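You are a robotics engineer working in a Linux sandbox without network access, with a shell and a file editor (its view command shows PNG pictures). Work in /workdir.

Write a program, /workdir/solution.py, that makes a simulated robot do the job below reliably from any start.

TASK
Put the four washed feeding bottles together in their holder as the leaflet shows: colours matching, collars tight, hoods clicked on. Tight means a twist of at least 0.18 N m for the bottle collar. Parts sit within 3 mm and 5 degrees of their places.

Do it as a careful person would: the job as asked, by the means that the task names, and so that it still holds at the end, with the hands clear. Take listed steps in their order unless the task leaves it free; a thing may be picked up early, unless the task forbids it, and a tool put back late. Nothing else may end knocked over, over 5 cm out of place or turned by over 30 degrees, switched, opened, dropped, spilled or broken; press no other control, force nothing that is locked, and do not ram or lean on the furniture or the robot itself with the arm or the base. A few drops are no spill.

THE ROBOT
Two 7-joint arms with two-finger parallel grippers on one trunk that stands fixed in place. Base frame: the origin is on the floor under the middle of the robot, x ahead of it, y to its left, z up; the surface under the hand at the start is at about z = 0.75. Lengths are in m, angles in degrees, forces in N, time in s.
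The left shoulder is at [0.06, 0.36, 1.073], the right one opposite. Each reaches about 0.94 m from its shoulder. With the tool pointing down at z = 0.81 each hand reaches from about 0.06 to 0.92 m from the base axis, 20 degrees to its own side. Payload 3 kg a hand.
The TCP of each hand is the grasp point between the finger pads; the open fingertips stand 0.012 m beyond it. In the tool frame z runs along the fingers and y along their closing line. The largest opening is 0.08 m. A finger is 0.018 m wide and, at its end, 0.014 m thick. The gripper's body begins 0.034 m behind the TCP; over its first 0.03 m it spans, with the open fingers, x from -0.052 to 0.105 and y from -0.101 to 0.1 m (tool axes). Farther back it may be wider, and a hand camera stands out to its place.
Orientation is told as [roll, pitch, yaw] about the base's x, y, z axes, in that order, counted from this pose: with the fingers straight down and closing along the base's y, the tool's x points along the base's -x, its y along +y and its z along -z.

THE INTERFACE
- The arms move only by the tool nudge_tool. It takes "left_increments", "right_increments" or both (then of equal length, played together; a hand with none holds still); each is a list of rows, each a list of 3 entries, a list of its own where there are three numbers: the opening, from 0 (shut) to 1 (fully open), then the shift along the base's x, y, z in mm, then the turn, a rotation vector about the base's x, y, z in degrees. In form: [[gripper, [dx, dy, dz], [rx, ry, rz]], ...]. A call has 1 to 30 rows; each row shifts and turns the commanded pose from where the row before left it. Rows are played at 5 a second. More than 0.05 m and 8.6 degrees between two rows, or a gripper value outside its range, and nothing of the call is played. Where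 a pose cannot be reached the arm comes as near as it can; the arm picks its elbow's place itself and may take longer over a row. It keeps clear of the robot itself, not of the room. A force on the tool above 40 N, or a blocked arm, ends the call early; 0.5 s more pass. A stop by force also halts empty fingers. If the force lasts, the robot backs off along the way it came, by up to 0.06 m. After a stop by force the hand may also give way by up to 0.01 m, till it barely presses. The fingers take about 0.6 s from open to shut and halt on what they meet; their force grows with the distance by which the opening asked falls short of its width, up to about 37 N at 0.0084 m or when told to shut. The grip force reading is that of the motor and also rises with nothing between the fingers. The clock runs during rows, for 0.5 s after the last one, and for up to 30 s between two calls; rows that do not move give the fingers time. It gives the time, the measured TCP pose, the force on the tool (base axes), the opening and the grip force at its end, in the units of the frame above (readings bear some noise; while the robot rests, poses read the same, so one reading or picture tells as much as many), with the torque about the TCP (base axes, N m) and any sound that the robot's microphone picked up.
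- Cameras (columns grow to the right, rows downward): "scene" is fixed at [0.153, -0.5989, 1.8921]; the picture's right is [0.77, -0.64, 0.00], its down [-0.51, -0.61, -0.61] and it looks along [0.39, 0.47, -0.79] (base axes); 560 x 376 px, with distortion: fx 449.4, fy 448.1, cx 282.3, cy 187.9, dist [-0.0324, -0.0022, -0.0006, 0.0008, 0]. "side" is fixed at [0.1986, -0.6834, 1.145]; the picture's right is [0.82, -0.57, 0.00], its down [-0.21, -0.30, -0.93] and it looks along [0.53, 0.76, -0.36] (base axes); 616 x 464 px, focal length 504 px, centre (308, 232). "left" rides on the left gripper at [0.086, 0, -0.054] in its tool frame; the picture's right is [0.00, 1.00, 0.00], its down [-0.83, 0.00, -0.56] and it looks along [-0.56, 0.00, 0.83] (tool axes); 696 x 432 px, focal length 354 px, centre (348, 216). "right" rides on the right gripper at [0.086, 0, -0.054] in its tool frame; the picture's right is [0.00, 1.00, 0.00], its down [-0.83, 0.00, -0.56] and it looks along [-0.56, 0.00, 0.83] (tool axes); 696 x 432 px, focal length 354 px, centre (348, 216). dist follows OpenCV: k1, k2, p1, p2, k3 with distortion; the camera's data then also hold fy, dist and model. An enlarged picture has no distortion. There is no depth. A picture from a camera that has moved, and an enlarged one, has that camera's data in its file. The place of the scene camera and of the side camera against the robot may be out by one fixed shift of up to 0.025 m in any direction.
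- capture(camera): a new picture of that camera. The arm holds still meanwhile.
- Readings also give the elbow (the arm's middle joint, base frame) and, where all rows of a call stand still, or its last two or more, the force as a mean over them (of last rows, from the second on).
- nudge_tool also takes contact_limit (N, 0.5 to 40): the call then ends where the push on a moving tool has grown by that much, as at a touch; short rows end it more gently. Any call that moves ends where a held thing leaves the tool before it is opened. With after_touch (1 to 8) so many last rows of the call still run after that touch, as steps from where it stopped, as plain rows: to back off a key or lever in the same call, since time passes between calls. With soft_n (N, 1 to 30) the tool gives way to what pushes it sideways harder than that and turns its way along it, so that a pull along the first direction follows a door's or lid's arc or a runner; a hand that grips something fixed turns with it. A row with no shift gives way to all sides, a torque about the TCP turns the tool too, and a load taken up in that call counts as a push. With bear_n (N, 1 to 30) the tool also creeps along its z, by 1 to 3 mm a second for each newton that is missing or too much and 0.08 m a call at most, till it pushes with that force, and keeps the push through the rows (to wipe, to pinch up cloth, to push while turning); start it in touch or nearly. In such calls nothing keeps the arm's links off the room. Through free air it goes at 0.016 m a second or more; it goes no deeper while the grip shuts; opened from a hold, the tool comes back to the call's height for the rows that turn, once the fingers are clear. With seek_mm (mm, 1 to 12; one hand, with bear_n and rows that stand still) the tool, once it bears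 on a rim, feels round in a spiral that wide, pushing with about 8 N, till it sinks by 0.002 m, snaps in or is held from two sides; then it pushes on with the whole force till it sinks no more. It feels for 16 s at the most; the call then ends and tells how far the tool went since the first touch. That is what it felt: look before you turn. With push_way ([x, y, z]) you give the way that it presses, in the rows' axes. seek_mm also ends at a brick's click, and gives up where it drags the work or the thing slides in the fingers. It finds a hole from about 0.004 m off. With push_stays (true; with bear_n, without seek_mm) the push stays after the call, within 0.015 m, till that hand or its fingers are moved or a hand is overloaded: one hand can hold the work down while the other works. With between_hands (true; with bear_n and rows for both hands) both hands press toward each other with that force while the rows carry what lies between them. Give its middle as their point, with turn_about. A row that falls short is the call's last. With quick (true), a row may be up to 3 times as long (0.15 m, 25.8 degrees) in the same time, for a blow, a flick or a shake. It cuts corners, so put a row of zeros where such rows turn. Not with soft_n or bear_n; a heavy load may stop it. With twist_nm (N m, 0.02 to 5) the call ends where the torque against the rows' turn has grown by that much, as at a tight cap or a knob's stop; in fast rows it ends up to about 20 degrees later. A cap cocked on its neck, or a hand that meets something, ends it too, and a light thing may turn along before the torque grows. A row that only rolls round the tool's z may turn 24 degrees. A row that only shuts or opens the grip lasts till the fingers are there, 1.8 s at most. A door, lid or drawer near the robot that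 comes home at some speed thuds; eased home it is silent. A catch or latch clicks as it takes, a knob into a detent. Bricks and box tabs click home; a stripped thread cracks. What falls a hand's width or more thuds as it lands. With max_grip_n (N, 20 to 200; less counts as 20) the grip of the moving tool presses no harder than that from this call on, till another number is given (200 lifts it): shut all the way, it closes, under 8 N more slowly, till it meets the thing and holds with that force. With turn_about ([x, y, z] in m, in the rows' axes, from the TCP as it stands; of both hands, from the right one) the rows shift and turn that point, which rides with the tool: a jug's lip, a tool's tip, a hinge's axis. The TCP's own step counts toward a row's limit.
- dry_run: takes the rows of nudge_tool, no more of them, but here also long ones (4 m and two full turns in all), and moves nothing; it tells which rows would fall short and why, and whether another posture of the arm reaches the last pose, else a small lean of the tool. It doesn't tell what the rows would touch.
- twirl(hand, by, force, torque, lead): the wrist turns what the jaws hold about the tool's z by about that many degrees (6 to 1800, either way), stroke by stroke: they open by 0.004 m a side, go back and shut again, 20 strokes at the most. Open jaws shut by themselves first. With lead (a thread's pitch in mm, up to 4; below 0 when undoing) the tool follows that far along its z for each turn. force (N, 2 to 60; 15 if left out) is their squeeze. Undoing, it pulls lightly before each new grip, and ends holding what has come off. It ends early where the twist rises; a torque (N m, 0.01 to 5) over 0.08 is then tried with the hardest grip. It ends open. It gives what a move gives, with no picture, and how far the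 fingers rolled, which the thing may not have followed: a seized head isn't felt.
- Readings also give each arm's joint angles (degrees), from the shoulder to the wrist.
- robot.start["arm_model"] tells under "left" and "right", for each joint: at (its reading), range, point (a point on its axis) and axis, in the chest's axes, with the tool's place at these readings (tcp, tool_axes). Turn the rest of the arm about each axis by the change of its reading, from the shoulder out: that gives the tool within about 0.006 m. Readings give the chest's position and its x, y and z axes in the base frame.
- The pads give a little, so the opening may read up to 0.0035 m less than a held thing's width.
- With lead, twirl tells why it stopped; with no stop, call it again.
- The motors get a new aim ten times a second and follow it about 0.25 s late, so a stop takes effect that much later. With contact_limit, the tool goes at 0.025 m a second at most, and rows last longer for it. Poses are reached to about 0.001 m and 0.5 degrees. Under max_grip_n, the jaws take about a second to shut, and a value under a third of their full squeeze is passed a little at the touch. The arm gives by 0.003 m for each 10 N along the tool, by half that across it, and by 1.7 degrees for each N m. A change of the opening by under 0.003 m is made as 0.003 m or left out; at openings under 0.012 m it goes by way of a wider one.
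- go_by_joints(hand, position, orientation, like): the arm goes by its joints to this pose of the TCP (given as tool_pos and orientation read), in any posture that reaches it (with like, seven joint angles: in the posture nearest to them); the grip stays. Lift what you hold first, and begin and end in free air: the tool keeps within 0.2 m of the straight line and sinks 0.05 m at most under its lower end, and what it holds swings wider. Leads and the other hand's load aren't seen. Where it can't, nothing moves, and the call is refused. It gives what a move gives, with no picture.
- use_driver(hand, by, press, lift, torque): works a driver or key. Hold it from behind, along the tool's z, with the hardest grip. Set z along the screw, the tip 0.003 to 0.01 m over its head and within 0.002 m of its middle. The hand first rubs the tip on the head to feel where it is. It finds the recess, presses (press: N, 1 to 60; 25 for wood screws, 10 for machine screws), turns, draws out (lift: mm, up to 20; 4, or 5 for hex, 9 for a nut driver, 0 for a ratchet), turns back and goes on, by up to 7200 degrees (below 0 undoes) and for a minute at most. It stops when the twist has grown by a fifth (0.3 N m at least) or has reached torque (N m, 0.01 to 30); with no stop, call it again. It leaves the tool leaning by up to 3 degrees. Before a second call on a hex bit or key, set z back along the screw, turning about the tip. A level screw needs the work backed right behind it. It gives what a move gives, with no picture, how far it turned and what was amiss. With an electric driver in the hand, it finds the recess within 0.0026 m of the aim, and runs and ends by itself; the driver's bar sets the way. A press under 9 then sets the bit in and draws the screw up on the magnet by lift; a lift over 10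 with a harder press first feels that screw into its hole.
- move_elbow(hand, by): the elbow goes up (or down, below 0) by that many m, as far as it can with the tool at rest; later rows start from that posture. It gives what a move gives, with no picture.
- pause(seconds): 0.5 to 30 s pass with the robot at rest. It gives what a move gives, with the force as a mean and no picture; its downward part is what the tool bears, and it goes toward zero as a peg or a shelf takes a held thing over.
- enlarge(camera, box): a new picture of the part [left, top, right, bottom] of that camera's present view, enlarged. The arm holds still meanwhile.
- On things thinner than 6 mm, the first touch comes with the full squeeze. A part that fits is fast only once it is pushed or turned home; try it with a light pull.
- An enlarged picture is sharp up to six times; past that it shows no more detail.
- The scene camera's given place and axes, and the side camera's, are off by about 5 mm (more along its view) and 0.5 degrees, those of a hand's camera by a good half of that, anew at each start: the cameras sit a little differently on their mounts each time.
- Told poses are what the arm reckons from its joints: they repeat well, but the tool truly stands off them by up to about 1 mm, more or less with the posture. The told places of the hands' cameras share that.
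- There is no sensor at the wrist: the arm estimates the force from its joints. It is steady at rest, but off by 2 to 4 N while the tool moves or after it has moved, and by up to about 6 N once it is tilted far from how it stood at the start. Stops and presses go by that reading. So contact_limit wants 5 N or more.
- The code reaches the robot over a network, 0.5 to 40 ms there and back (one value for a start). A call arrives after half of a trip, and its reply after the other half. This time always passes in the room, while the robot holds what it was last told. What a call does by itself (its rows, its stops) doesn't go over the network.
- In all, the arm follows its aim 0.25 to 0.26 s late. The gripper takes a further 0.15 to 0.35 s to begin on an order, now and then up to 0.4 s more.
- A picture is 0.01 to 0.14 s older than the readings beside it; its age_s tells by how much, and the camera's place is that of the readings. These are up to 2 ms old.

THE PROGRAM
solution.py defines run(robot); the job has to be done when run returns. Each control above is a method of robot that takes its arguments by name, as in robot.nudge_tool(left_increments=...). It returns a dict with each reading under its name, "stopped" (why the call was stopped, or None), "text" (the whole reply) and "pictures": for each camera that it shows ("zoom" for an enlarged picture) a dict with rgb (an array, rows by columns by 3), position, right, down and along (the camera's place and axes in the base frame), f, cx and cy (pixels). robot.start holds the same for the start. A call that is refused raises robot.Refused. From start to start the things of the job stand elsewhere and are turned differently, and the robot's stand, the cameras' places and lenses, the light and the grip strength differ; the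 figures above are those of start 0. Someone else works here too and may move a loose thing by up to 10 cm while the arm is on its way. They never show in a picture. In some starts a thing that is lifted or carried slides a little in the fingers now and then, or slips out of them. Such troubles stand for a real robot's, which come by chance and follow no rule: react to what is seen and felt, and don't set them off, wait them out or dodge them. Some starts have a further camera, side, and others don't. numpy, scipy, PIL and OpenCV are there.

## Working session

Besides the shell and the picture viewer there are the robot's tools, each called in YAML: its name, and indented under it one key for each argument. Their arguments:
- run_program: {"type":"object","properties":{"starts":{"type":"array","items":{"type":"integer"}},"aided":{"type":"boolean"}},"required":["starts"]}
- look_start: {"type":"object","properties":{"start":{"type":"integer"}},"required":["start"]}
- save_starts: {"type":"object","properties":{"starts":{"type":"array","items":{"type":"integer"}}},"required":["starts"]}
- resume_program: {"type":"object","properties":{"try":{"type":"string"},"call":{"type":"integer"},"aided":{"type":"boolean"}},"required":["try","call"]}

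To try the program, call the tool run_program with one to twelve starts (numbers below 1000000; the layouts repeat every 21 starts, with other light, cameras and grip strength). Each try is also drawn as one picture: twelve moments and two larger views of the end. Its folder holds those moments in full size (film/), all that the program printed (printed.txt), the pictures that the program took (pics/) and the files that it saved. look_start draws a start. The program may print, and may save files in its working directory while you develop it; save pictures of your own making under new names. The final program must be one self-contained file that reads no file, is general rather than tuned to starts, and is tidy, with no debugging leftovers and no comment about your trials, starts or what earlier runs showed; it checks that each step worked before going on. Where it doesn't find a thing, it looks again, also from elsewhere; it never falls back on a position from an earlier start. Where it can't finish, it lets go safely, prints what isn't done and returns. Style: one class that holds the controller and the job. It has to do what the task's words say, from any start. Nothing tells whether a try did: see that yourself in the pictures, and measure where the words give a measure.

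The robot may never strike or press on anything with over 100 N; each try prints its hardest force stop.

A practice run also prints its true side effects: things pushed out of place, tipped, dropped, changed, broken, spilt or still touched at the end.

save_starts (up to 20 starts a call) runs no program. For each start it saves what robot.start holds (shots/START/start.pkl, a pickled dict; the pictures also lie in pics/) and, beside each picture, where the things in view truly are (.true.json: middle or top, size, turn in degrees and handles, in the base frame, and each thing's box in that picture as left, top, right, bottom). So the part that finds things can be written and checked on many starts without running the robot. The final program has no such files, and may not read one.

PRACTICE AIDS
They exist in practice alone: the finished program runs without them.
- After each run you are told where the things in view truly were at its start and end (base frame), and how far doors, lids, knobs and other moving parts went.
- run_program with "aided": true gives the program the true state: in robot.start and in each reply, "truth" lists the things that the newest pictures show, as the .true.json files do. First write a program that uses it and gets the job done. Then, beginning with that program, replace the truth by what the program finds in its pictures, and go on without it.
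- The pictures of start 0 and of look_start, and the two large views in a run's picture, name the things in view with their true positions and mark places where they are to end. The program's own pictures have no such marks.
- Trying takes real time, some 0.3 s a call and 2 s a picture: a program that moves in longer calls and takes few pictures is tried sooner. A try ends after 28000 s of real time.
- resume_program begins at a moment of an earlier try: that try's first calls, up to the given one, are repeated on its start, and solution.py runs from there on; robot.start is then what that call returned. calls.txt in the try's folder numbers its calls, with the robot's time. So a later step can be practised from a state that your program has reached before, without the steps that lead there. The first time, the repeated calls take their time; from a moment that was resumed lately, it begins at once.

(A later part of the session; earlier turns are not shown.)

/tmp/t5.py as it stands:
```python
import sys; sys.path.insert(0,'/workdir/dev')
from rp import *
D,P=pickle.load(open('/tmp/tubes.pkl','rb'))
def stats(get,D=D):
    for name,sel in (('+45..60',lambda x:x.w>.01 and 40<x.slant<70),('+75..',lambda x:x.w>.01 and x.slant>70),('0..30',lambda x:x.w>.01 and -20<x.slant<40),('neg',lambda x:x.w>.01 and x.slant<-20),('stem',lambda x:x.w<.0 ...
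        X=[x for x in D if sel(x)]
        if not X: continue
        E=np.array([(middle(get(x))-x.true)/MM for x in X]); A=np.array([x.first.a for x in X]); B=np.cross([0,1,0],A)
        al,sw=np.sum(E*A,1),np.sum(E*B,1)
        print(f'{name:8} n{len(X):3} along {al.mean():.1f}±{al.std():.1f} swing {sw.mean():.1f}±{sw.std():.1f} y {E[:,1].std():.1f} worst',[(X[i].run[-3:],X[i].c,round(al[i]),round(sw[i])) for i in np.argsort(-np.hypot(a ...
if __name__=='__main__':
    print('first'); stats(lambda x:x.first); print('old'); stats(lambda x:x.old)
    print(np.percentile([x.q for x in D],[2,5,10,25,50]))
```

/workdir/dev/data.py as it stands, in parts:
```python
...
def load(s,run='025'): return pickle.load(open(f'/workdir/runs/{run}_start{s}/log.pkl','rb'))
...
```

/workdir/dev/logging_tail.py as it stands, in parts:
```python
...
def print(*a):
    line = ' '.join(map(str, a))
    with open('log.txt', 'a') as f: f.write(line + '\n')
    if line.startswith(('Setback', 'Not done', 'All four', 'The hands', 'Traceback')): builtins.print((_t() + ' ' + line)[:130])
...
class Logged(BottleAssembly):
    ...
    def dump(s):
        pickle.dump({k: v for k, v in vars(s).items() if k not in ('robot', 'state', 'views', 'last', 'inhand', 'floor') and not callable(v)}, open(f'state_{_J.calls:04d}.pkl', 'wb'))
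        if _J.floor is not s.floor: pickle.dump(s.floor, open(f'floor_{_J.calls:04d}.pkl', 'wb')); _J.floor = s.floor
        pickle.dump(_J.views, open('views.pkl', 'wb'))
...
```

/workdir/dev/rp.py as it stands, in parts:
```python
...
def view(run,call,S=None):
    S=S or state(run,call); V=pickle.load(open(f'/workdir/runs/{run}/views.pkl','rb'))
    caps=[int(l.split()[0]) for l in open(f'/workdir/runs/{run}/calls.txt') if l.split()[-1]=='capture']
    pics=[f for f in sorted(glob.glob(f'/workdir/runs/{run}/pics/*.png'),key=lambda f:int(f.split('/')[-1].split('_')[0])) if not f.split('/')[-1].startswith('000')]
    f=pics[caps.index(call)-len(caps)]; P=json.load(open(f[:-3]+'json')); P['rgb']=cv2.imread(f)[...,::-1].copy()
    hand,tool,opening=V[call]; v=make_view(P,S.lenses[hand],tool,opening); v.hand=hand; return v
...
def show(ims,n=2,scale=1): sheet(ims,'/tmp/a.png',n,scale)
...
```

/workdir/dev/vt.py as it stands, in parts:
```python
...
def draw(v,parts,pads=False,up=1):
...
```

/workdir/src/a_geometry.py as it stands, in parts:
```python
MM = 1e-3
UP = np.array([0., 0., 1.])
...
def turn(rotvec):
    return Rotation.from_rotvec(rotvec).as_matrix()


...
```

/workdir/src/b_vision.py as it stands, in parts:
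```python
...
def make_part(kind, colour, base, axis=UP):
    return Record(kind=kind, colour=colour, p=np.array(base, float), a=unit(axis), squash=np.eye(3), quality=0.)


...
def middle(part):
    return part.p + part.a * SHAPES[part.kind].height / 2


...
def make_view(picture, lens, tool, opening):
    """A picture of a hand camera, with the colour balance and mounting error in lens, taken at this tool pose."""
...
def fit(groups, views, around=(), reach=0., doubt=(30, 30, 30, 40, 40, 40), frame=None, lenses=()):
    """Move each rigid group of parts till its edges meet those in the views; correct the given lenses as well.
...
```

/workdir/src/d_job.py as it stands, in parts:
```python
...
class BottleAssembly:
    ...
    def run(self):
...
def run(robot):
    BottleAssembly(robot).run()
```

```bash
cd /workdir && cat > /tmp/t6.py <<'EOF'
exec(open('/tmp/t5.py').read().split("if __name__")[0])
import multiprocessing as mp
def mkv(x): return make_view(x.pic,x.lens,x.tool,x.opening)
def prior(x):
    h=copy.copy(x.first); h.p=h.p-h.a*((middle(h)-x.true)@h.a)*.6; return h     # as if snugged
def trials(hold,view,colour,doubt,starts):
    (p,R),T=view.tool,[]
    for reach,slide,swing in starts:
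        flat=R@turn([0,swing,0])*[1,0,1]
        part=make_part('tube',colour,p+flat@(hold.p-slide*MM*UP@R),flat@hold.a)
        fit([[part]],[view],(),reach*MM,doubt,(p,R))
        T.append(Record(kind='tube',p=(part.p-p)@R,a=part.a@R,q=part.quality,slide=slide,swing=swing))
    return T
S=[(0,sl,sw) for sl in (0,4,8) for sw in np.arange(-4,5)*.11]
def work(i):
    x=D[i]; v=mkv(x); t=time.process_time(); r=trials(prior(x),v,None,(1.5,.4,1.5,1,3,1),S); return r,time.process_time()-t
with mp.Pool(2) as pool: Rs=pool.map(work,range(len(D)))
print('cpu',np.mean([r[1] for r in Rs]))
pickle.dump([r[0] for r in Rs],open('/tmp/tr1.pkl','wb'))
for x,r in zip(D,Rs): x.T=r[0]
print('prior'); stats(prior)
print('stay'); stats(lambda x:x.T[4])
for b,k in (0,.1),(.05,.1),(.05,.3),(.1,.3):
    print(b,k); stats(lambda x:max(x.T,key=lambda t:t.q+b*(t is x.T[4])-np.linalg.norm(middle(t)-middle(prior(x)))/k))
print(np.percentile([x.T[4].q for x in D],[2,5,10,25,50]))
for x in D:
    if x.run.endswith('328') and x.c in(304,311,457): print(x.c,np.array([t.q for t in x.T]).reshape(3,9).round(2))
EOF
time ./py /tmp/t6.py
```

```text
cpu 0.2700501191936936
prior
+45..60  n102 along 0.8±0.6 swing 0.2±2.1 y 0.8 worst [('328', 304, 0, 14), ('328', 311, 0, 13), ('325', 167, 1, 4), ('273', 406, 0, 3)]
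+75..    n 20 along 0.4±0.3 swing 0.5±0.9 y 0.9 worst [('295', 324, 1, 3), ('295', 319, 1, 2), ('297', 246, 0, 2), ('297', 252, 0, 2)]
0..30    n 36 along 0.2±0.3 swing -1.3±3.3 y 0.6 worst [('328', 462, -1, -14), ('328', 457, -1, -14), ('328', 447, 0, -3), ('328', 229, 0, -3)]
neg      n 42 along 0.4±0.8 swing -0.6±1.3 y 0.6 worst [('278', 418, 0, -5), ('278', 411, 0, -4), ('273', 278, 3, -1), ('273', 289, 3, -1)]
stem     n 22 along 0.4±0.5 swing 0.3±1.0 y 0.4 worst [('300', 76, 0, 2), ('300', 71, 0, 2), ('325', 280, 0, 2), ('282', 232, 1, -1)]
stay
+45..60  n102 along 0.8±0.7 swing 0.3±2.1 y 0.9 worst [('328', 311, 0, 14), ('328', 304, 0, 13), ('324', 426, 0, 4), ('285', 197, 2, 3)]
+75..    n 20 along 0.5±0.5 swing 0.4±1.2 y 0.9 worst [('295', 324, 0, 4), ('285', 292, 1, -2), ('295', 319, 1, 1), ('298', 271, 1, -1)]
0..30    n 36 along 0.4±0.5 swing -1.0±3.1 y 0.7 worst [('328', 462, -1, -13), ('328', 457, 0, -13), ('328', 447, 1, -4), ('328', 229, 0, -2)]
neg      n 42 along 0.2±1.0 swing -0.1±1.3 y 0.9 worst [('278', 418, 0, -7), ('273', 278, 2, -1), ('329', 223, 1, 2), ('331', 271, -1, -2)]
stem     n 22 along 0.2±0.9 swing 0.0±0.9 y 0.7 worst [('278', 448, -1, -3), ('302', 341, 2, -1), ('324', 358, -2, 0), ('328', 489, 1, 1)]
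0 0.1
+45..60  n102 along 0.6±1.2 swing 0.4±2.5 y 0.9 worst [('328', 311, 1, 19), ('329', 195, 0, 8), ('324', 426, -8, 2), ('329', 200, 0, 5)]
+75..    n 20 along 0.1±0.6 swing 0.2±1.9 y 0.9 worst [('302', 287, -1, 4), ('278', 217, 1, 4), ('285', 292, 0, -3), ('295', 319, -1, -3)]
0..30    n 36 along 0.4±0.7 swing -0.3±1.1 y 0.7 worst [('328', 447, 1, -4), ('328', 462, -2, -2), ('328', 229, 0, -2), ('328', 224, 0, -2)]
neg      n 42 along -0.2±0.9 swing 0.7±1.6 y 1.0 worst [('273', 289, 2, 7), ('335', 310, -2, 4), ('301', 244, 2, 4), ('302', 309, 0, 3)]
stem     n 22 along 0.2±1.1 swing 0.1±0.6 y 0.7 worst [('282', 386, 3, -1), ('302', 341, 2, -1), ('324', 358, -2, 0), ('278', 448, -2, 0)]
0.05 0.1
+45..60  n102 along 0.7±1.1 swing 0.4±2.4 y 0.9 worst [('328', 311, 1, 19), ('329', 195, 0, 8), ('324', 426, -8, 2), ('278', 303, 0, 5)]
+75..    n 20 along 0.2±0.6 swing -0.2±1.3 y 0.9 worst [('285', 292, 0, -3), ('295', 319, -1, -3), ('285', 297, -1, -3), ('298', 271, 1, -1)]
0..30    n 36 along 0.4±0.7 swing -0.3±1.1 y 0.7 worst [('328', 447, 1, -4), ('328', 462, -2, -2), ('328', 229, 0, -2), ('328', 224, 0, -2)]
neg      n 42 along -0.1±0.8 swing 0.2±1.7 y 1.0 worst [('273', 289, 2, 7), ('278', 418, 0, -7), ('329', 223, 1, 2), ('331', 271, -1, -2)]
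stem     n 22 along 0.2±1.0 swing 0.1±0.6 y 0.7 worst [('302', 341, 2, -1), ('324', 358, -2, 0), ('278', 448, -2, 0), ('328', 489, 1, 1)]
0.05 0.3
+45..60  n102 along 0.6±1.3 swing 0.4±2.5 y 0.9 worst [('328', 311, -3, 20), ('329', 195, 0, 8), ('324', 426, -8, 2), ('278', 303, 0, 5)]
+75..    n 20 along 0.2±0.6 swing -0.2±1.3 y 0.9 worst [('285', 292, 0, -3), ('295', 319, -1, -3), ('285', 297, -1, -3), ('298', 271, 1, -1)]
0..30    n 36 along 0.4±0.7 swing -0.3±1.1 y 0.7 worst [('328', 447, 1, -4), ('328', 462, -2, -2), ('328', 229, 0, -2), ('328', 224, 0, -2)]
neg      n 42 along -0.1±0.8 swing 0.3±1.8 y 1.0 worst [('273', 289, 2, 7), ('278', 418, 0, -7), ('301', 244, 2, 4), ('329', 223, 1, 2)]
stem     n 22 along 0.3±1.1 swing 0.0±0.7 y 0.7 worst [('282', 386, 3, -1), ('302', 341, 2, -1), ('324', 358, -2, 0), ('278', 448, -2, 0)]
0.1 0.3
+45..60  n102 along 0.7±1.2 swing 0.3±2.4 y 0.9 worst [('328', 311, -3, 20), ('329', 195, 0, 8), ('324', 426, -8, 2), ('278', 303, 0, 5)]
+75..    n 20 along 0.3±0.6 swing 0.1±1.6 y 0.9 worst [('295', 324, 0, 4), ('285', 292, 0, -3), ('295', 319, -1, -3), ('285', 297, -1, -3)]
0..30    n 36 along 0.4±0.7 swing -0.3±1.1 y 0.7 worst [('328', 447, 1, -4), ('328', 462, -2, -2), ('328', 229, 0, -2), ('328', 224, 0, -2)]
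neg      n 42 along -0.1±0.8 swing 0.2±1.7 y 1.0 worst [('273', 289, 2, 7), ('278', 418, 0, -7), ('329', 223, 1, 2), ('331', 271, -1, -2)]
stem     n 22 along 0.2±1.0 swing 0.1±0.6 y 0.7 worst [('302', 341, 2, -1), ('324', 358, -2, 0), ('278', 448, -2, 0), ('328', 489, 1, 1)]
[0.1693 0.207  0.2818 0.385  0.525 ]
304 [[0.18 0.16 0.1  0.23 0.2  0.3  0.27 0.53 0.22]
 [0.23 0.17 0.16 0.16 0.35 0.2  0.1  0.15 0.11]
 [0.2  0.13 0.26 0.18 0.2  0.14 0.15 0.12 0.11]]
311 [[0.18 0.19 0.21 0.35 0.19 0.32 0.23 0.35 0.09]
 [0.1  0.23 0.19 0.37 0.22 0.27 0.29 0.19 0.1 ]
 [0.2  0.27 0.22 0.34 0.19 0.26 0.15 0.16 0.1 ]]
457 [[0.29 0.51 0.33 0.25 0.23 0.2  0.19 0.16 0.15]
 [0.31 0.52 0.47 0.19 0.14 0.09 0.11 0.1  0.09]
 [0.28 0.3  0.16 0.1  0.06 0.07 0.07 0.06 0.05]]
real	0m38.522s
user	1m2.440s
sys	0m0.271s
```

```bash
cd /workdir && cat > /tmp/t7.py <<'EOF'
exec(open('/tmp/t6.py').read().split("def work")[0])
for x,T in zip(D,pickle.load(open('/tmp/tr1.pkl','rb'))): x.T=T
good=[x for x in D if np.linalg.norm(middle(prior(x))-x.true)<.005]
def err(x,t): return np.linalg.norm(middle(t)-x.true)/MM
for b,k,m in (.1,.3,.0),(.1,.3,.4),(.15,.3,.4),(.15,1,.45),(.2,1,.45),(.1,.1,.4):
    def pick(x,s):
        S=x.T[s]; best=max(x.T,key=lambda t:t.q-np.linalg.norm(middle(t)-middle(S))/k)
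        return best if best.q-np.linalg.norm(middle(best)-middle(S))/k>S.q+b and best.q>m else S
    out=f'{b} {k} {m} false>4.5mm {sum(err(x,pick(x,4))>4.5 for x in good)}/{len(good)} >7: {sum(err(x,pick(x,4))>7 for x in good)}'
    for n in 0,1:
      for s in (2,6),(1,7),(0,8):
        e=np.array([err(x,pick(x,j)) for x in good if (x.n>0)==n and x.slant>40 and x.w>.01 for j in s]); out+=f' | n{n} sw{s[1]-4}: {np.mean(e<5):.2f}'
    print(out)
for n in 0,1: print(n,np.percentile([max(t.q for t in x.T if err(x,t)<4.5) for x in good if (x.n>0)==n and x.slant>40 and x.w>.01],[5,10,25,50,75]))
X=sorted([x for x in good if x.slant>40 and x.w>.01],key=lambda x:x.T[4].q)[:12]
ims=[]
for x in X:
    v=mkv(x); t=x.T[4]; p,R=v.tool; im=draw(v,[make_part('tube','white',p+R@t.p,R@t.a)])[232:,228:468].copy(); im2=np.clip(v.rgb*v.lens.gain,0,255).astype(np.uint8)[232:,228:468]
    cv2.putText(im,f'{x.run[-3:]} {x.c} s{x.slant:.0f} q{t.q:.2f}',(2,14),0,.45,(255,0,255),1); ims+=[np.hstack([im,im2])]
show(ims,3,1)
EOF
./py /tmp/t7.py
```

```text
0.1 0.3 0.0 false>4.5mm 6/218 >7: 3 | n0 sw2: 0.92 | n0 sw3: 0.92 | n0 sw4: 0.92 | n1 sw2: 0.82 | n1 sw3: 0.80 | n1 sw4: 0.78
0.1 0.3 0.4 false>4.5mm 3/218 >7: 2 | n0 sw2: 0.78 | n0 sw3: 0.78 | n0 sw4: 0.78 | n1 sw2: 0.56 | n1 sw3: 0.56 | n1 sw4: 0.56
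0.15 0.3 0.4 false>4.5mm 1/218 >7: 0 | n0 sw2: 0.76 | n0 sw3: 0.75 | n0 sw4: 0.77 | n1 sw2: 0.54 | n1 sw3: 0.55 | n1 sw4: 0.53
0.15 1 0.45 false>4.5mm 1/218 >7: 0 | n0 sw2: 0.64 | n0 sw3: 0.64 | n0 sw4: 0.64 | n1 sw2: 0.44 | n1 sw3: 0.44 | n1 sw4: 0.44
0.2 1 0.45 false>4.5mm 1/218 >7: 0 | n0 sw2: 0.63 | n0 sw3: 0.64 | n0 sw4: 0.64 | n1 sw2: 0.43 | n1 sw3: 0.44 | n1 sw4: 0.44
0.1 0.1 0.4 false>4.5mm 1/218 >7: 0 | n0 sw2: 0.75 | n0 sw3: 0.71 | n0 sw4: 0.64 | n1 sw2: 0.54 | n1 sw3: 0.53 | n1 sw4: 0.47
0 [0.2947 0.3175 0.4041 0.4849 0.6063]
1 [0.2355 0.2698 0.3328 0.426  0.5639]
```

View /tmp/a.png

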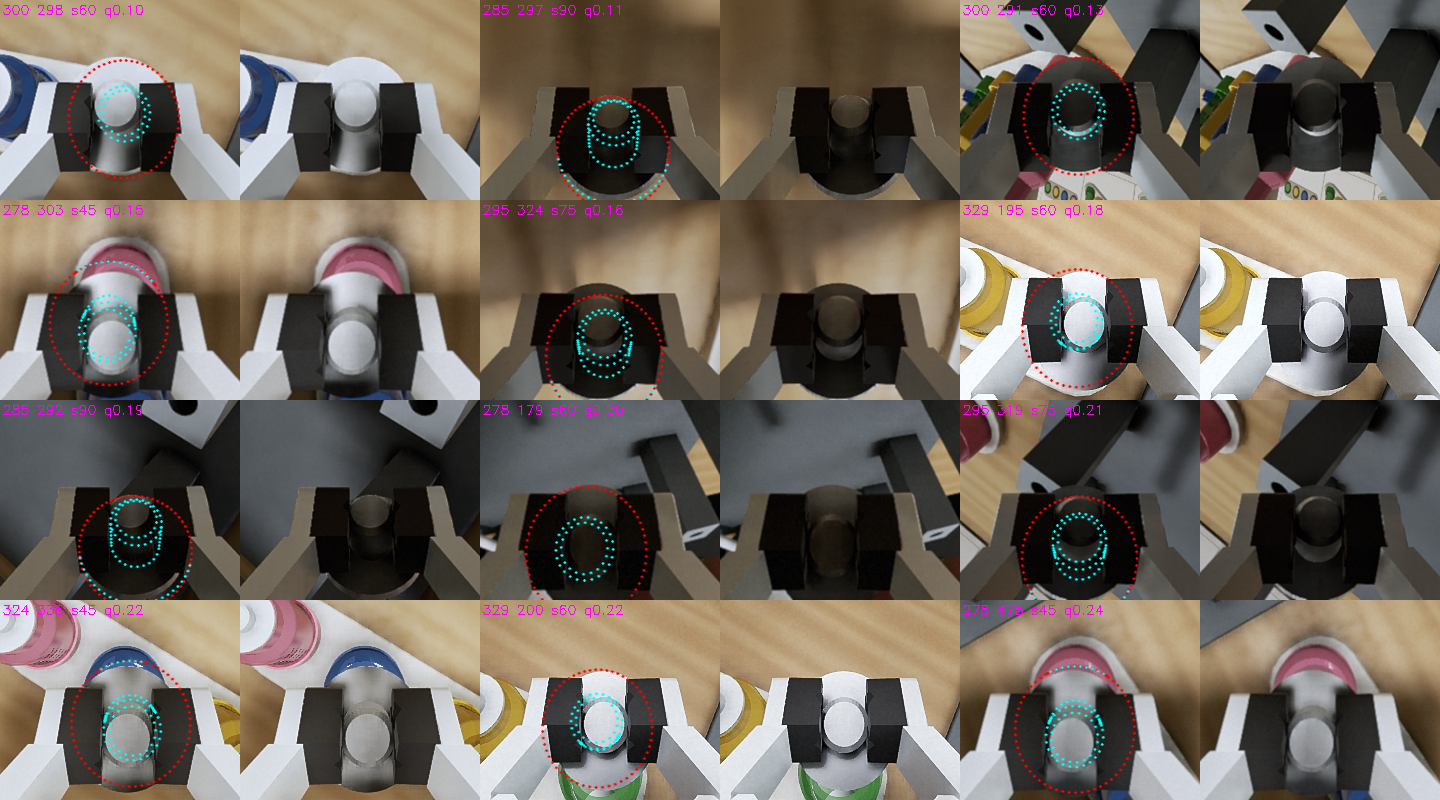

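```bash
cd /workdir && wc -l src/*.py && cat src/head.py src/a_geometry.py && cat src/c_planning.py
```

```text
   122 src/a_geometry.py
   615 src/b_vision.py
     6 src/build.py
   272 src/c_planning.py
   836 src/d_job.py
    10 src/head.py
  1861 total
from contextlib import suppress
from itertools import permutations, product
from types import SimpleNamespace as Record

import cv2
import numpy as np
from scipy import ndimage
from scipy.linalg import block_diag
from scipy.spatial.transform import Rotation

MM = 1e-3
UP = np.array([0., 0., 1.])
DOWNWARD = np.diag([-1., 1., -1.])          # tool axes with the fingers down and no yaw
SIDE = {'left': 1, 'right': -1}
OTHER = {'left': 'right', 'right': 'left'}
BENDS = 27, 14                              # degrees that an elbow keeps from straight: as a rule, and if need be


def unit(v):
    v = np.asarray(v, float)
    return v / (np.linalg.norm(v, axis=-1, keepdims=True) + 1e-12)


def turn(rotvec):
    return Rotation.from_rotvec(rotvec).as_matrix()


def rotvec(R):
    return Rotation.from_matrix(R).as_rotvec()


def least_turn(a, b):
    """The smallest rotation that takes the direction a to b."""
    return turn(unit(np.cross(a, b) + 1e-9 * across(a)[0]) * np.arccos(np.clip(a @ b, -1, 1)))


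def angle_between(R, Q):
    return np.degrees(np.linalg.norm(rotvec(R @ Q.swapaxes(-1, -2)), axis=-1))


def across(a):
    """Two unit vectors square to a and to each other."""
    e = unit(np.cross(a, [0, 1, 0] if abs(a[1]) < .9 else [1, 0, 0]))
    return np.array([e, np.cross(a, e)])


def heading(angle):
    return np.stack([np.cos(angle), np.sin(angle), 0 * angle], -1)


def tilt_of(a):
    return np.degrees(np.arccos(np.clip(a[..., 2], -1, 1)))


def tool_axes(yaw, pitch=0.):
    """The tool pitched about its closing line, then yawed (degrees)."""
    angles = np.stack(np.broadcast_arrays(pitch, yaw), -1)
    return Rotation.from_euler('yz', angles, degrees=True).as_matrix() @ DOWNWARD


def make_arm(start, hand):
    model = start['arm_model'][hand]
    axes, origin = np.array(start['chest axes']), np.array(start['chest position'])
    return Record(side=SIDE[hand], rest=np.radians(model['at']), limits=np.radians(model['range']), bend=BENDS[0],
                  axis=unit(np.array(model['axis']) @ axes), point=np.array(model['point']) @ axes + origin,
                  tcp=np.array(model['tcp']) @ axes + origin, R=turn(rotvec((np.array(model['tool_axes']) @ axes).T)))


def forward(arm, q):
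    """Tool poses, joint places and joint axes for rows of joint angles."""
    R, t, places, axes = np.tile(np.eye(3), (len(q), 1, 1)), np.zeros((len(q), 3)), [], []
    for axis, point, angle in zip(arm.axis, arm.point, (q - arm.rest).T):
        places.append(R @ point + t)
        axes.append(R @ axis)
        R = R @ turn(angle[:, None] * axis)
        t = places[-1] - R @ point
    return R @ arm.tcp + t, R @ arm.R, np.stack(places, 1), np.stack(axes, 1)


def bearing(arm, p):
    return np.arctan2(p[..., 1] - arm.point[0, 1], p[..., 0] - arm.point[0, 0])


def lean_and_yaw(arm, p, R):
    """Split a tool pose into a lean from the vertical and a yaw that the wrist can take without wrapping round."""
    z = R[..., 2]
    lean = unit(np.cross(-UP, z)) * np.arccos(np.clip(-z[..., 2:], -1, 1))
    x = (turn(-lean) @ R)[..., 0]
    middle = bearing(arm, p) + arm.side * arm.limits[6].mean()
    return lean, middle + (np.arctan2(-x[..., 1], -x[..., 0]) - middle + np.pi) % (2 * np.pi) - np.pi


def inverse(arm, p, R, seed=None):
    """Joint angles for rows of tool poses, and whether they are reached well inside the limits.
    The seed is the posture to keep near, its first angle counted from the tool's bearing."""
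    q = np.tile(np.radians([0., 25, 0, 100, 0, 55, 0]) if seed is None else seed, (len(p), 1))
    q[:, 0] -= arm.side * bearing(arm, p)
    if seed is None:
        q[:, 6] = arm.side * (lean_and_yaw(arm, p, R)[1] - bearing(arm, p))
    low, high = (arm.limits + np.radians([[8, -8]] * 3 + [[arm.bend, -8]] + [[8, -8]] * 2 + [[14, -14]])).T
    ease = np.array([1, 1, .3, 1, 1, 1, 1])
    for _ in range(30):
        t, now, places, axes = forward(arm, q)
        miss = np.c_[p - t, .2 * rotvec(R @ now.swapaxes(1, 2))]
        J = np.concatenate([np.cross(axes, t[:, None] - places), .2 * axes], 2) * ease[:, None]
        step = ease * (J @ np.linalg.solve(J.swapaxes(1, 2) @ J + 1e-4 * np.eye(6), miss[..., None]))[..., 0]
        q = np.clip(q + step / np.maximum(1, np.abs(step).max(1, keepdims=True) / .3), low, high)
    return q, np.linalg.norm(miss, axis=1) < .5 * MM


def forearm_balls(arm, q):
    """The wrist and the forearm, which bulges to one side of it, as balls: rows of centres, and the radii."""
    _, _, places, axes = forward(arm, q)
    centres = [places[:, 5] + aside * axes[:, 5] + back * arm.side * axes[:, 4]
               for aside, back in ((0, 0), (.08, 0), (.085, .09), (.02, .2), (0, .29))]
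    return np.stack([places[:, 6], *centres], 1), np.array([.05, .058, .055, .035, .062, .065])


def stretch(arm, p, R):
    """The least distance that the wrist can have from the shoulder at these tool poses."""
    way, z = p - .207 * R[..., 2] - arm.point[1], R[..., 2]
    return np.hypot(np.sum(way * z, -1), np.linalg.norm(np.cross(way, z), axis=-1) - .088)


def glide(arm, start, end, count):
    """Tool poses that lead from start to end, the wrist turning the way that it can and keeping off the shoulder."""
    (lean0, yaw0), (lean1, yaw1) = lean_and_yaw(arm, *start), lean_and_yaw(arm, *end)
    s, way = np.linspace(0, 1, count)[:, None], end[0] - start[0]
    p, R = start[0] + s * way, turn(lean0 + s * (lean1 - lean0)) @ turn((yaw0 + s * (yaw1 - yaw0)) * UP) @ DOWNWARD
    far = stretch(arm, p, R)
    bow = np.maximum(min(far[0], far[-1], .33) - far, 0) * min(10 * np.linalg.norm(way[:2]), 1.3)
    return p + bow[:, None] * heading(bearing(arm, p)), R
STEPS = ('bottle', 'tube', 'teat', 'collar', 'hood')
SEATS = {'bottle': 0, 'tube': .046, 'teat': .115, 'collar': .101, 'hood': .1145}     # heights above the ring's foot
THREAD = .0055                              # how far a collar goes down its thread
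FLANGE = .067                               # height of a vent tube's flange, on which it pivots when it lies
PARK = np.array([.35, .39, 1.15])           # where the left hand waits, the right one opposite
HOVER = .07                                 # height over a grip from which the hand looks at it
COLLAR_GRIP = .1215                         # TCP height above the ring's foot at which the palm clears the teat
SIDE_POSTURE = np.radians([8, 40, 1, 109, -139, 66, -16])       # of an arm that holds a bottle from the side


def make_grip(low, first, last, width, ask, skew=0):
    """A way to take a part, in mm: how low on its axis the pads may go, the stretch that they bear on, the width
    there and the opening to ask for. With a skew (degrees) the closing pads swing the part into line."""
    return Record(low=low * MM, stretch=np.arange(first, last) * MM, width=width * MM, ask=ask * MM,
                  clear=(width + 12 + 2 * abs(skew)) * MM, skew=np.radians(skew))


GRIPS = {'ring': [make_grip(5, 0, 24, 58.6, 0)],
         'bottle': [make_grip(low, 10, 87, 50, 0) for low in (74, 24)],
         'tube': [make_grip(71, 69, 81, 15, 0), make_grip(28, 0, 60, 8, 0),
                  *[make_grip(0, 0, 60, 8, 0, skew) for skew in (0, 24, -24)]],
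         'teat': [make_grip(4.6, 3, 17, 25, 21.5)],
         'collar': [make_grip(2.5, 0, 13, 49.2, 0)],
         'hood': [make_grip(8, 0, 27, 48.6, 46.5)]}


def fits(grip, opening):
    """Whether the fingers may have the part at this opening. A soft part may be squashed."""
    return (-np.inf if grip.ask else -5.5 * MM) < opening - grip.width < 5.5 * MM


def holds_of(kind):
    """The ways in which a part may sit between the pads: its base point and axis in the tool frame.
    A makeshift hold serves only to move the part to where it can be taken better."""
    holds = []
    for grip in GRIPS[kind]:
        for slant in np.radians([-90, -75, 75, 90] if grip.skew else np.arange(-135, 136, 15)):
            a = np.array([np.sin(slant), 0, -np.cos(slant)])
            p = -a * (grip.low + MM * (12 * abs(a[2]) + 9 * abs(a[0])))
            swung = turn(grip.skew * UP) @ a
            holds.append(Record(kind=kind, grip=grip, a=swung, p=p + FLANGE * (a - swung), makeshift=grip.low == 0))
            if kind in ('collar', 'hood') and -.8 < a[2] < -.6:      # by the pads' corners, for a part at arm's length
                holds.append(Record(kind=kind, grip=grip, a=a, p=p + 6.5 * MM * unit(UP - a[2] * a), makeshift=True))
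    return holds


HOLDS = {kind: holds_of(kind) for kind in GRIPS}


def hand_balls(opening, hold=None):
    """The hand and what it holds as balls in the tool frame: rows of x, y, z and radius. The pads come first."""
    half = opening / MM / 2
    balls = [(x, s * (half + y), z, 0) for z in (12, 3, -6) for x in (-9, 0, 9) for y in (0, 14) for s in (1, -1)]
    balls += [(x, s * (half + y), z, 0) for y, z in ((4, -15), (18, -15), (4, -25), (22, -25), (26, -33))
              for x in (-10, 0, 10) for s in (1, -1)]
    for y in np.linspace(-94, 94, 14):
        side = np.interp(abs(y), [60, 94], [22, 16])
        balls += [(x, y, -42, 8) for x in np.linspace(-side, side, 4)]
        balls += [(x, y, z, 8) for x in np.linspace(-side, side, 2 + (abs(y) > 90)) for z in (-58, -75, -92)]
    balls += [(-40, y, z, 12) for y in (-6, 6) for z in (-53, -68, -82)]
    balls += [(91, y, -60, 17) for y in (-6, 6)] + [(74, 0, -69, 8), (58, 0, -77, 8), (42, 0, -86, 8)]
    balls += [(x, y, -125, 28) for x in (-10, 10) for y in (-62, 62)] + [(0, 0, z, 45) for z in (-140, -170, -200, -230)]
    balls = np.array(balls) * MM
    if hold:
        shape = SHAPES[hold.kind]
        heights = np.linspace(0, shape.height, 2 + int(shape.height / shape.radius))
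        balls = np.vstack([balls, np.c_[hold.p + np.outer(heights, hold.a), np.full(len(heights), shape.radius)]])
    return balls


def wrist_balls():
    """Balls in the tool frame round all places where the wrist may be."""
    return np.c_[.12 * heading(np.radians(np.arange(0, 360, 30))) - .207 * UP, np.full(12, .055)]


def placed(balls, p, R):
    """The centres of the balls for rows of tool poses."""
    return p[:, None] + balls[:, :3] @ R.swapaxes(1, 2)


def clearance(centres, radii, things, lifts=(0,)):
    """For rows of balls, raised by each of the lifts: their least distance from the things, up to 3 cm."""
    gap = np.full(len(centres), .03)
    for thing in things:
        near = np.nonzero(gap_to(thing, centres) - radii < .03)
        for lift in lifts:
            np.minimum.at(gap, near[0], gap_to(thing, centres[near] + lift * UP) - radii[near[1]])
    return gap


def headroom(centres, radii, floor):
    """For rows of balls: their least height over the table and the mats."""
    return np.min(centres[..., 2] - radii - floor_under(floor, centres), 1)


def tool_poses(hold, goal, R, floor):
    """Tool poses all round the goal that put the hold onto it, the first nearest to R, with the fingertips kept
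    off the table; and how far each was raised for that."""
    lying, now = abs(goal.a[2]) < .5, R @ hold.a
    R = turn(lying * (np.arctan2(goal.a[1], goal.a[0]) - np.arctan2(now[1], now[0])) * UP) @ R
    angles = np.radians(np.r_[0:12, -12:0] * (4 if lying else 15))
    R = turn(np.outer(angles, goal.a)) @ least_turn(R @ hold.a, goal.a) @ R
    p = goal.p - R @ hold.p
    tips = np.vstack([hand_balls(opening)[:12] for opening in (hold.grip.clear, hold.grip.width)])
    raised = np.maximum(2 * MM - headroom(placed(tips, p, R), 0, floor), 0)
    return p + np.outer(raised, UP), R, raised


def pad_contact(grip, part, p, R):
    """For rows of tool poses: along what length the pads would bear on the part."""
    line = (part.p + np.outer(grip.stretch, part.a) - p[:, None]) @ R
    return MM * np.sum((np.abs(line[..., 0]) < 8.5 * MM) & (np.abs(line[..., 2] - 3 * MM) < 8.5 * MM), 1)


def strain(arm, p, R, things, seed=None):
    """For rows of tool poses: a cost that grows near the arm's limits, infinite where the arm can't come down
    to the pose or its wrist meets something."""
    q, reached = inverse(arm, np.vstack([p, p + .12 * UP]), np.vstack([R, R]), seed)
    centres, radii = forearm_balls(arm, q[:len(p)])
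    gap = np.minimum(clearance(centres, radii, things), np.min(centres[..., 2] - radii, 1) - MAT)
    room = np.degrees(np.minimum(q - arm.limits[:, 0] - np.radians(arm.bend - 4) * np.eye(7)[3], arm.limits[:, 1] - q)).min(1)
    folded = np.maximum(.3 - np.min([stretch(arm, p + lift * UP, R) for lift in (0, .1, .2)], 0), 0)
    cost = 8 / room.reshape(2, -1).min(0) + (folded / .02) ** 2 + (6 * MM / np.maximum(gap, MM)) ** 2
    return np.where((gap > 2 * MM) & reached.reshape(2, -1).all(0), cost, np.inf)


def rate(arm, p, R, opening, things, own, floor, seed=None):
    """For rows of tool poses that the hand comes straight down to: their cost, infinite where it can't be done.
    The own things are those that it works on, and may come closer to."""
    balls, cost, lifts = hand_balls(opening), np.full(len(p), np.inf), (0, .01, .022, .036, .052, .07)
    centres, radii = placed(balls, p, R), balls[:, 3]
    gap = np.minimum(clearance(centres, radii, things, lifts), clearance(centres, radii, own, lifts) + 6 * MM)
    gap = np.minimum(gap, 4 * headroom(centres, radii, floor))
    free = gap > 1.2 * MM
    if free.any():
        cost[free] = 10 * MM / gap[free] + strain(arm, p[free], R[free], things + own, seed)
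    return cost


def screened(goal, p, R, things):
    """For rows of tool poses: what share of the goal the camera misses while the hand hovers over the pose."""
    eyes = (p + HOVER * UP + R @ CAMERA)[:, None]
    ways = goal.p + np.outer([.1, .5, .9], goal.a * SHAPES[goal.kind].height) - eyes
    lines = eyes[:, None] + ways[:, :, None] * np.linspace(.05, .9, 14)[:, None]
    blocked = clearance(lines.reshape(-1, 14, 3), np.zeros(14), things).reshape(-1, 3) < 3 * MM
    return np.mean(blocked | (np.sum(unit(ways) * (R @ SIGHT)[:, None], 2) < np.cos(np.radians(29))), 1)


def approaches(arm, holds, goal, things, own, floor, R=DOWNWARD):
    """For each hold: the tool poses all round the goal, and their costs."""
    p, R, raised = (np.array(column) for column in zip(*[tool_poses(hold, goal, R, floor) for hold in holds]))
    tilt, cost = tilt_of(-R[..., 2]), np.full(raised.shape, np.inf)
    fair = (tilt < 78) & (np.linalg.norm(p - arm.point[1], axis=2) < 1)
    for grip in GRIPS[goal.kind]:
        rows = fair & np.array([hold.grip is grip for hold in holds])[:, None]
        rows[rows] = (raised[rows] == 0) | (pad_contact(grip, goal, p[rows], R[rows]) > 4.5 * MM)
        if rows.any():
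            cost[rows] = rate(arm, p[rows], R[rows], grip.clear, things, own, floor)
    rows = cost < np.inf
    cost[rows] += 5 * screened(goal, p[rows], R[rows], things) ** 2
    crossing = np.maximum(-arm.side * p[..., 1] - .1, 0)
    crowding = np.maximum(.3 - np.linalg.norm((p - .15 * R[..., 2] - PARK * [1, -arm.side, 1])[..., :2], axis=2), 0)
    return p, R, cost + (tilt / 40) ** 2 + raised / (3 * MM) + crossing / .1 + (crowding / .03) ** 2


def rolls(tube, things):
    """Ways to roll a lying tube round its tip, by pushing its flange with the shut fingers from high enough to
    clear the blocks: the tool poses along the push, and the tube as it lies then."""
    start, reach = np.arctan2(tube.a[1], tube.a[0]), FLANGE * np.hypot(*tube.a[:2])
    for angle in (-.9, -.6, .6, .9) if tube.kind == 'tube' and tube.a[2] < .5 else ():
        headings = start + np.linspace(0, angle, 6)
        flanges = tube.p + reach * heading(headings) + FLANGE * tube.a[2] * UP
        if clearance(flanges[1:, None], np.array([.015]), things).min() > 0:
            rolled = make_part(tube.kind, tube.colour, tube.p, turn(angle * UP) @ tube.a)
            for ahead, (yaw, lead) in product((-.007, 0, .007), ((0, .034), (90, .029), (180, .034), (270, .029))):
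                p = flanges + ahead * heading(headings) - lead * heading(headings + np.sign(angle) * np.pi / 2)
                yield at_height(p[:, :2], BLOCK_TOP - .029), tool_axes(np.degrees(headings) + yaw), rolled


def side_poses(stack, angles):
    """Poses of the hand that holds a bottle from the side, coming along these headings (degrees)."""
    R = tool_axes(angles + 180, 87)
    return at_height(stack[1 if len(stack) > 1 else 0].p[:2] - 4 * MM * R[:, :2, 2], stack[0].p[2] + .052), R


def stance(arms, stacks, colour, things, floor):
    """How one hand best holds a bottle from the side while the other turns its collar: the cost, that hand and
    its heading."""
    row = stacks[COLOURS[0]][0].p - stacks[COLOURS[-1]][0].p
    angles = np.degrees(np.arctan2(-row[0], row[1])) + np.array([0., -3, 3, -6, 6])
    side, own, best = side_poses(stacks[colour], angles), sum(stacks.values(), []), (np.inf, None, None)
    top = np.tile(stacks[colour][0].p + COLLAR_GRIP * UP, (2 * len(angles), 1)), tool_axes(np.r_[angles + 192, angles + 168])
    for hand in SIDE:
        steady, turning = arms[hand], arms[OTHER[hand]]
        cost = strain(turning, *top, []).reshape(2, -1).max(0)
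        if cost.min() < np.inf:
            cost += rate(steady, *side, .066, things, own, floor, SIDE_POSTURE)
        if cost.min() < np.inf:
            below, radii = forearm_balls(steady, inverse(steady, *side, SIDE_POSTURE)[0])
            above = forearm_balls(turning, inverse(turning, *top)[0][:len(angles)])[0]
            gap = np.min(np.linalg.norm(below[:, None] - above[:, :, None], axis=3) - radii - radii[:, None], (1, 2))
            cost += (.015 / np.maximum(gap, MM)) ** 2
        if cost.min() < best[0]:
            best = cost.min(), hand, angles[cost.argmin()]
    return best


def plate_outline(rings):
    """Points round the edge of the holder's plate."""
    plate, angle = holder_base(rings), np.linspace(0, 2 * np.pi, 24, endpoint=False)
    circle = .04 * np.c_[np.cos(angle), np.sin(angle), 0 * angle]
    return plate.p + np.vstack([circle + [0, y, 0] for y in np.linspace(-.113, .113, 9)]) @ plate.axes


def work_room(rings):
    """The space round the holder and in front of it that the hands need, as a box."""
    plate = holder_base(rings)
    return make_box(plate.p - .12 * plate.axes[0], plate.axes, (.22, .22, .1))


def stack_up(ring, kinds):
    """A ring with these parts in their places."""
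    return [ring] + [make_part(kind, TINTS.get(kind, ring.colour), ring.p + SEATS[kind] * UP) for kind in kinds]


def holder_shift(arms, rings, loose, fixtures, floor, slid):
    """The least slide and turn of the holder after which both hands can work on every bottle, or None.
    Together with the slide and turn that it has had, they leave it near its place."""
    centre = np.mean([ring.p for ring in rings], 0)
    moves = [(shift, twist * UP) for shift in at_height(grid((0, 0), 4, 1).reshape(-1, 2) / 100, 0)
             for twist in np.radians(np.arange(-20, 21, 4))
             if np.linalg.norm(shift + slid[0]) < .042 and abs(twist + slid[1, 2]) < np.radians(21)]
    moves.sort(key=lambda move: np.hypot(np.linalg.norm(move[0]), .12 * move[1][2]))
    rim, order, best = plate_outline(rings), list(COLOURS), (np.inf, None)
    room = min(8 * MM, clearance(rim[None], np.zeros(len(rim)), loose + fixtures)[0] - MM)
    for shift, twist in moves:
        path = np.array([centre + s * shift + (rim - centre) @ turn(s * twist).T for s in (.5, 1)])
        if (clearance(path, np.zeros(len(rim)), loose + fixtures).min() < room
                or np.sum(floor_under(floor, path[1]) > TABLE) > np.sum(floor_under(floor, rim) > TABLE)):
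            continue
        stacks = {ring.colour: stack_up(make_part('ring', ring.colour, ring.p), ('bottle', 'teat')) for ring in rings}
        shift_parts(sum(stacks.values(), []), shift, twist, centre)
        worst = 0
        for colour in order:
            worst = max(worst, stance(arms, stacks, colour, fixtures, floor)[0])
            if worst >= best[0]:
                order.sort(key=lambda other: other != colour)
                break
        else:
            best = worst, (shift, twist)
            if worst < 2.2:
                break
    return best[1]


def free_spots(floor, things, near, radius):
    """Places of bare table with room for a thing of this radius, the nearest to a point first."""
    room = ndimage.distance_transform_edt(floor.bare)[::10, ::10] * 2 * MM
    points = at_height(floor.xy[::10, ::10][room > radius + .015], TABLE)
    points = points[clearance(points[:, None] + .02 * UP, np.array([radius]), things) > .025]
    spots = []
    for point in points[np.argsort(np.linalg.norm(points - near, axis=1))]:
        if len(spots) < 14 and all(np.linalg.norm(point - spot) > .05 for spot in spots):
            spots.append(point)
    return spots


def resting(part, spot, tilt, angle):
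    """The part as it would rest on the table with its middle over the spot, its top tilted toward a heading."""
    a = heading(np.float64(angle)) * np.sin(np.radians(tilt)) + UP * np.cos(np.radians(tilt))
    base = spot - a * [1, 1, 0] * SHAPES[part.kind].height / 2 + UP * depth_below(part.kind, a)
    return make_part(part.kind, part.colour, base, a)
```

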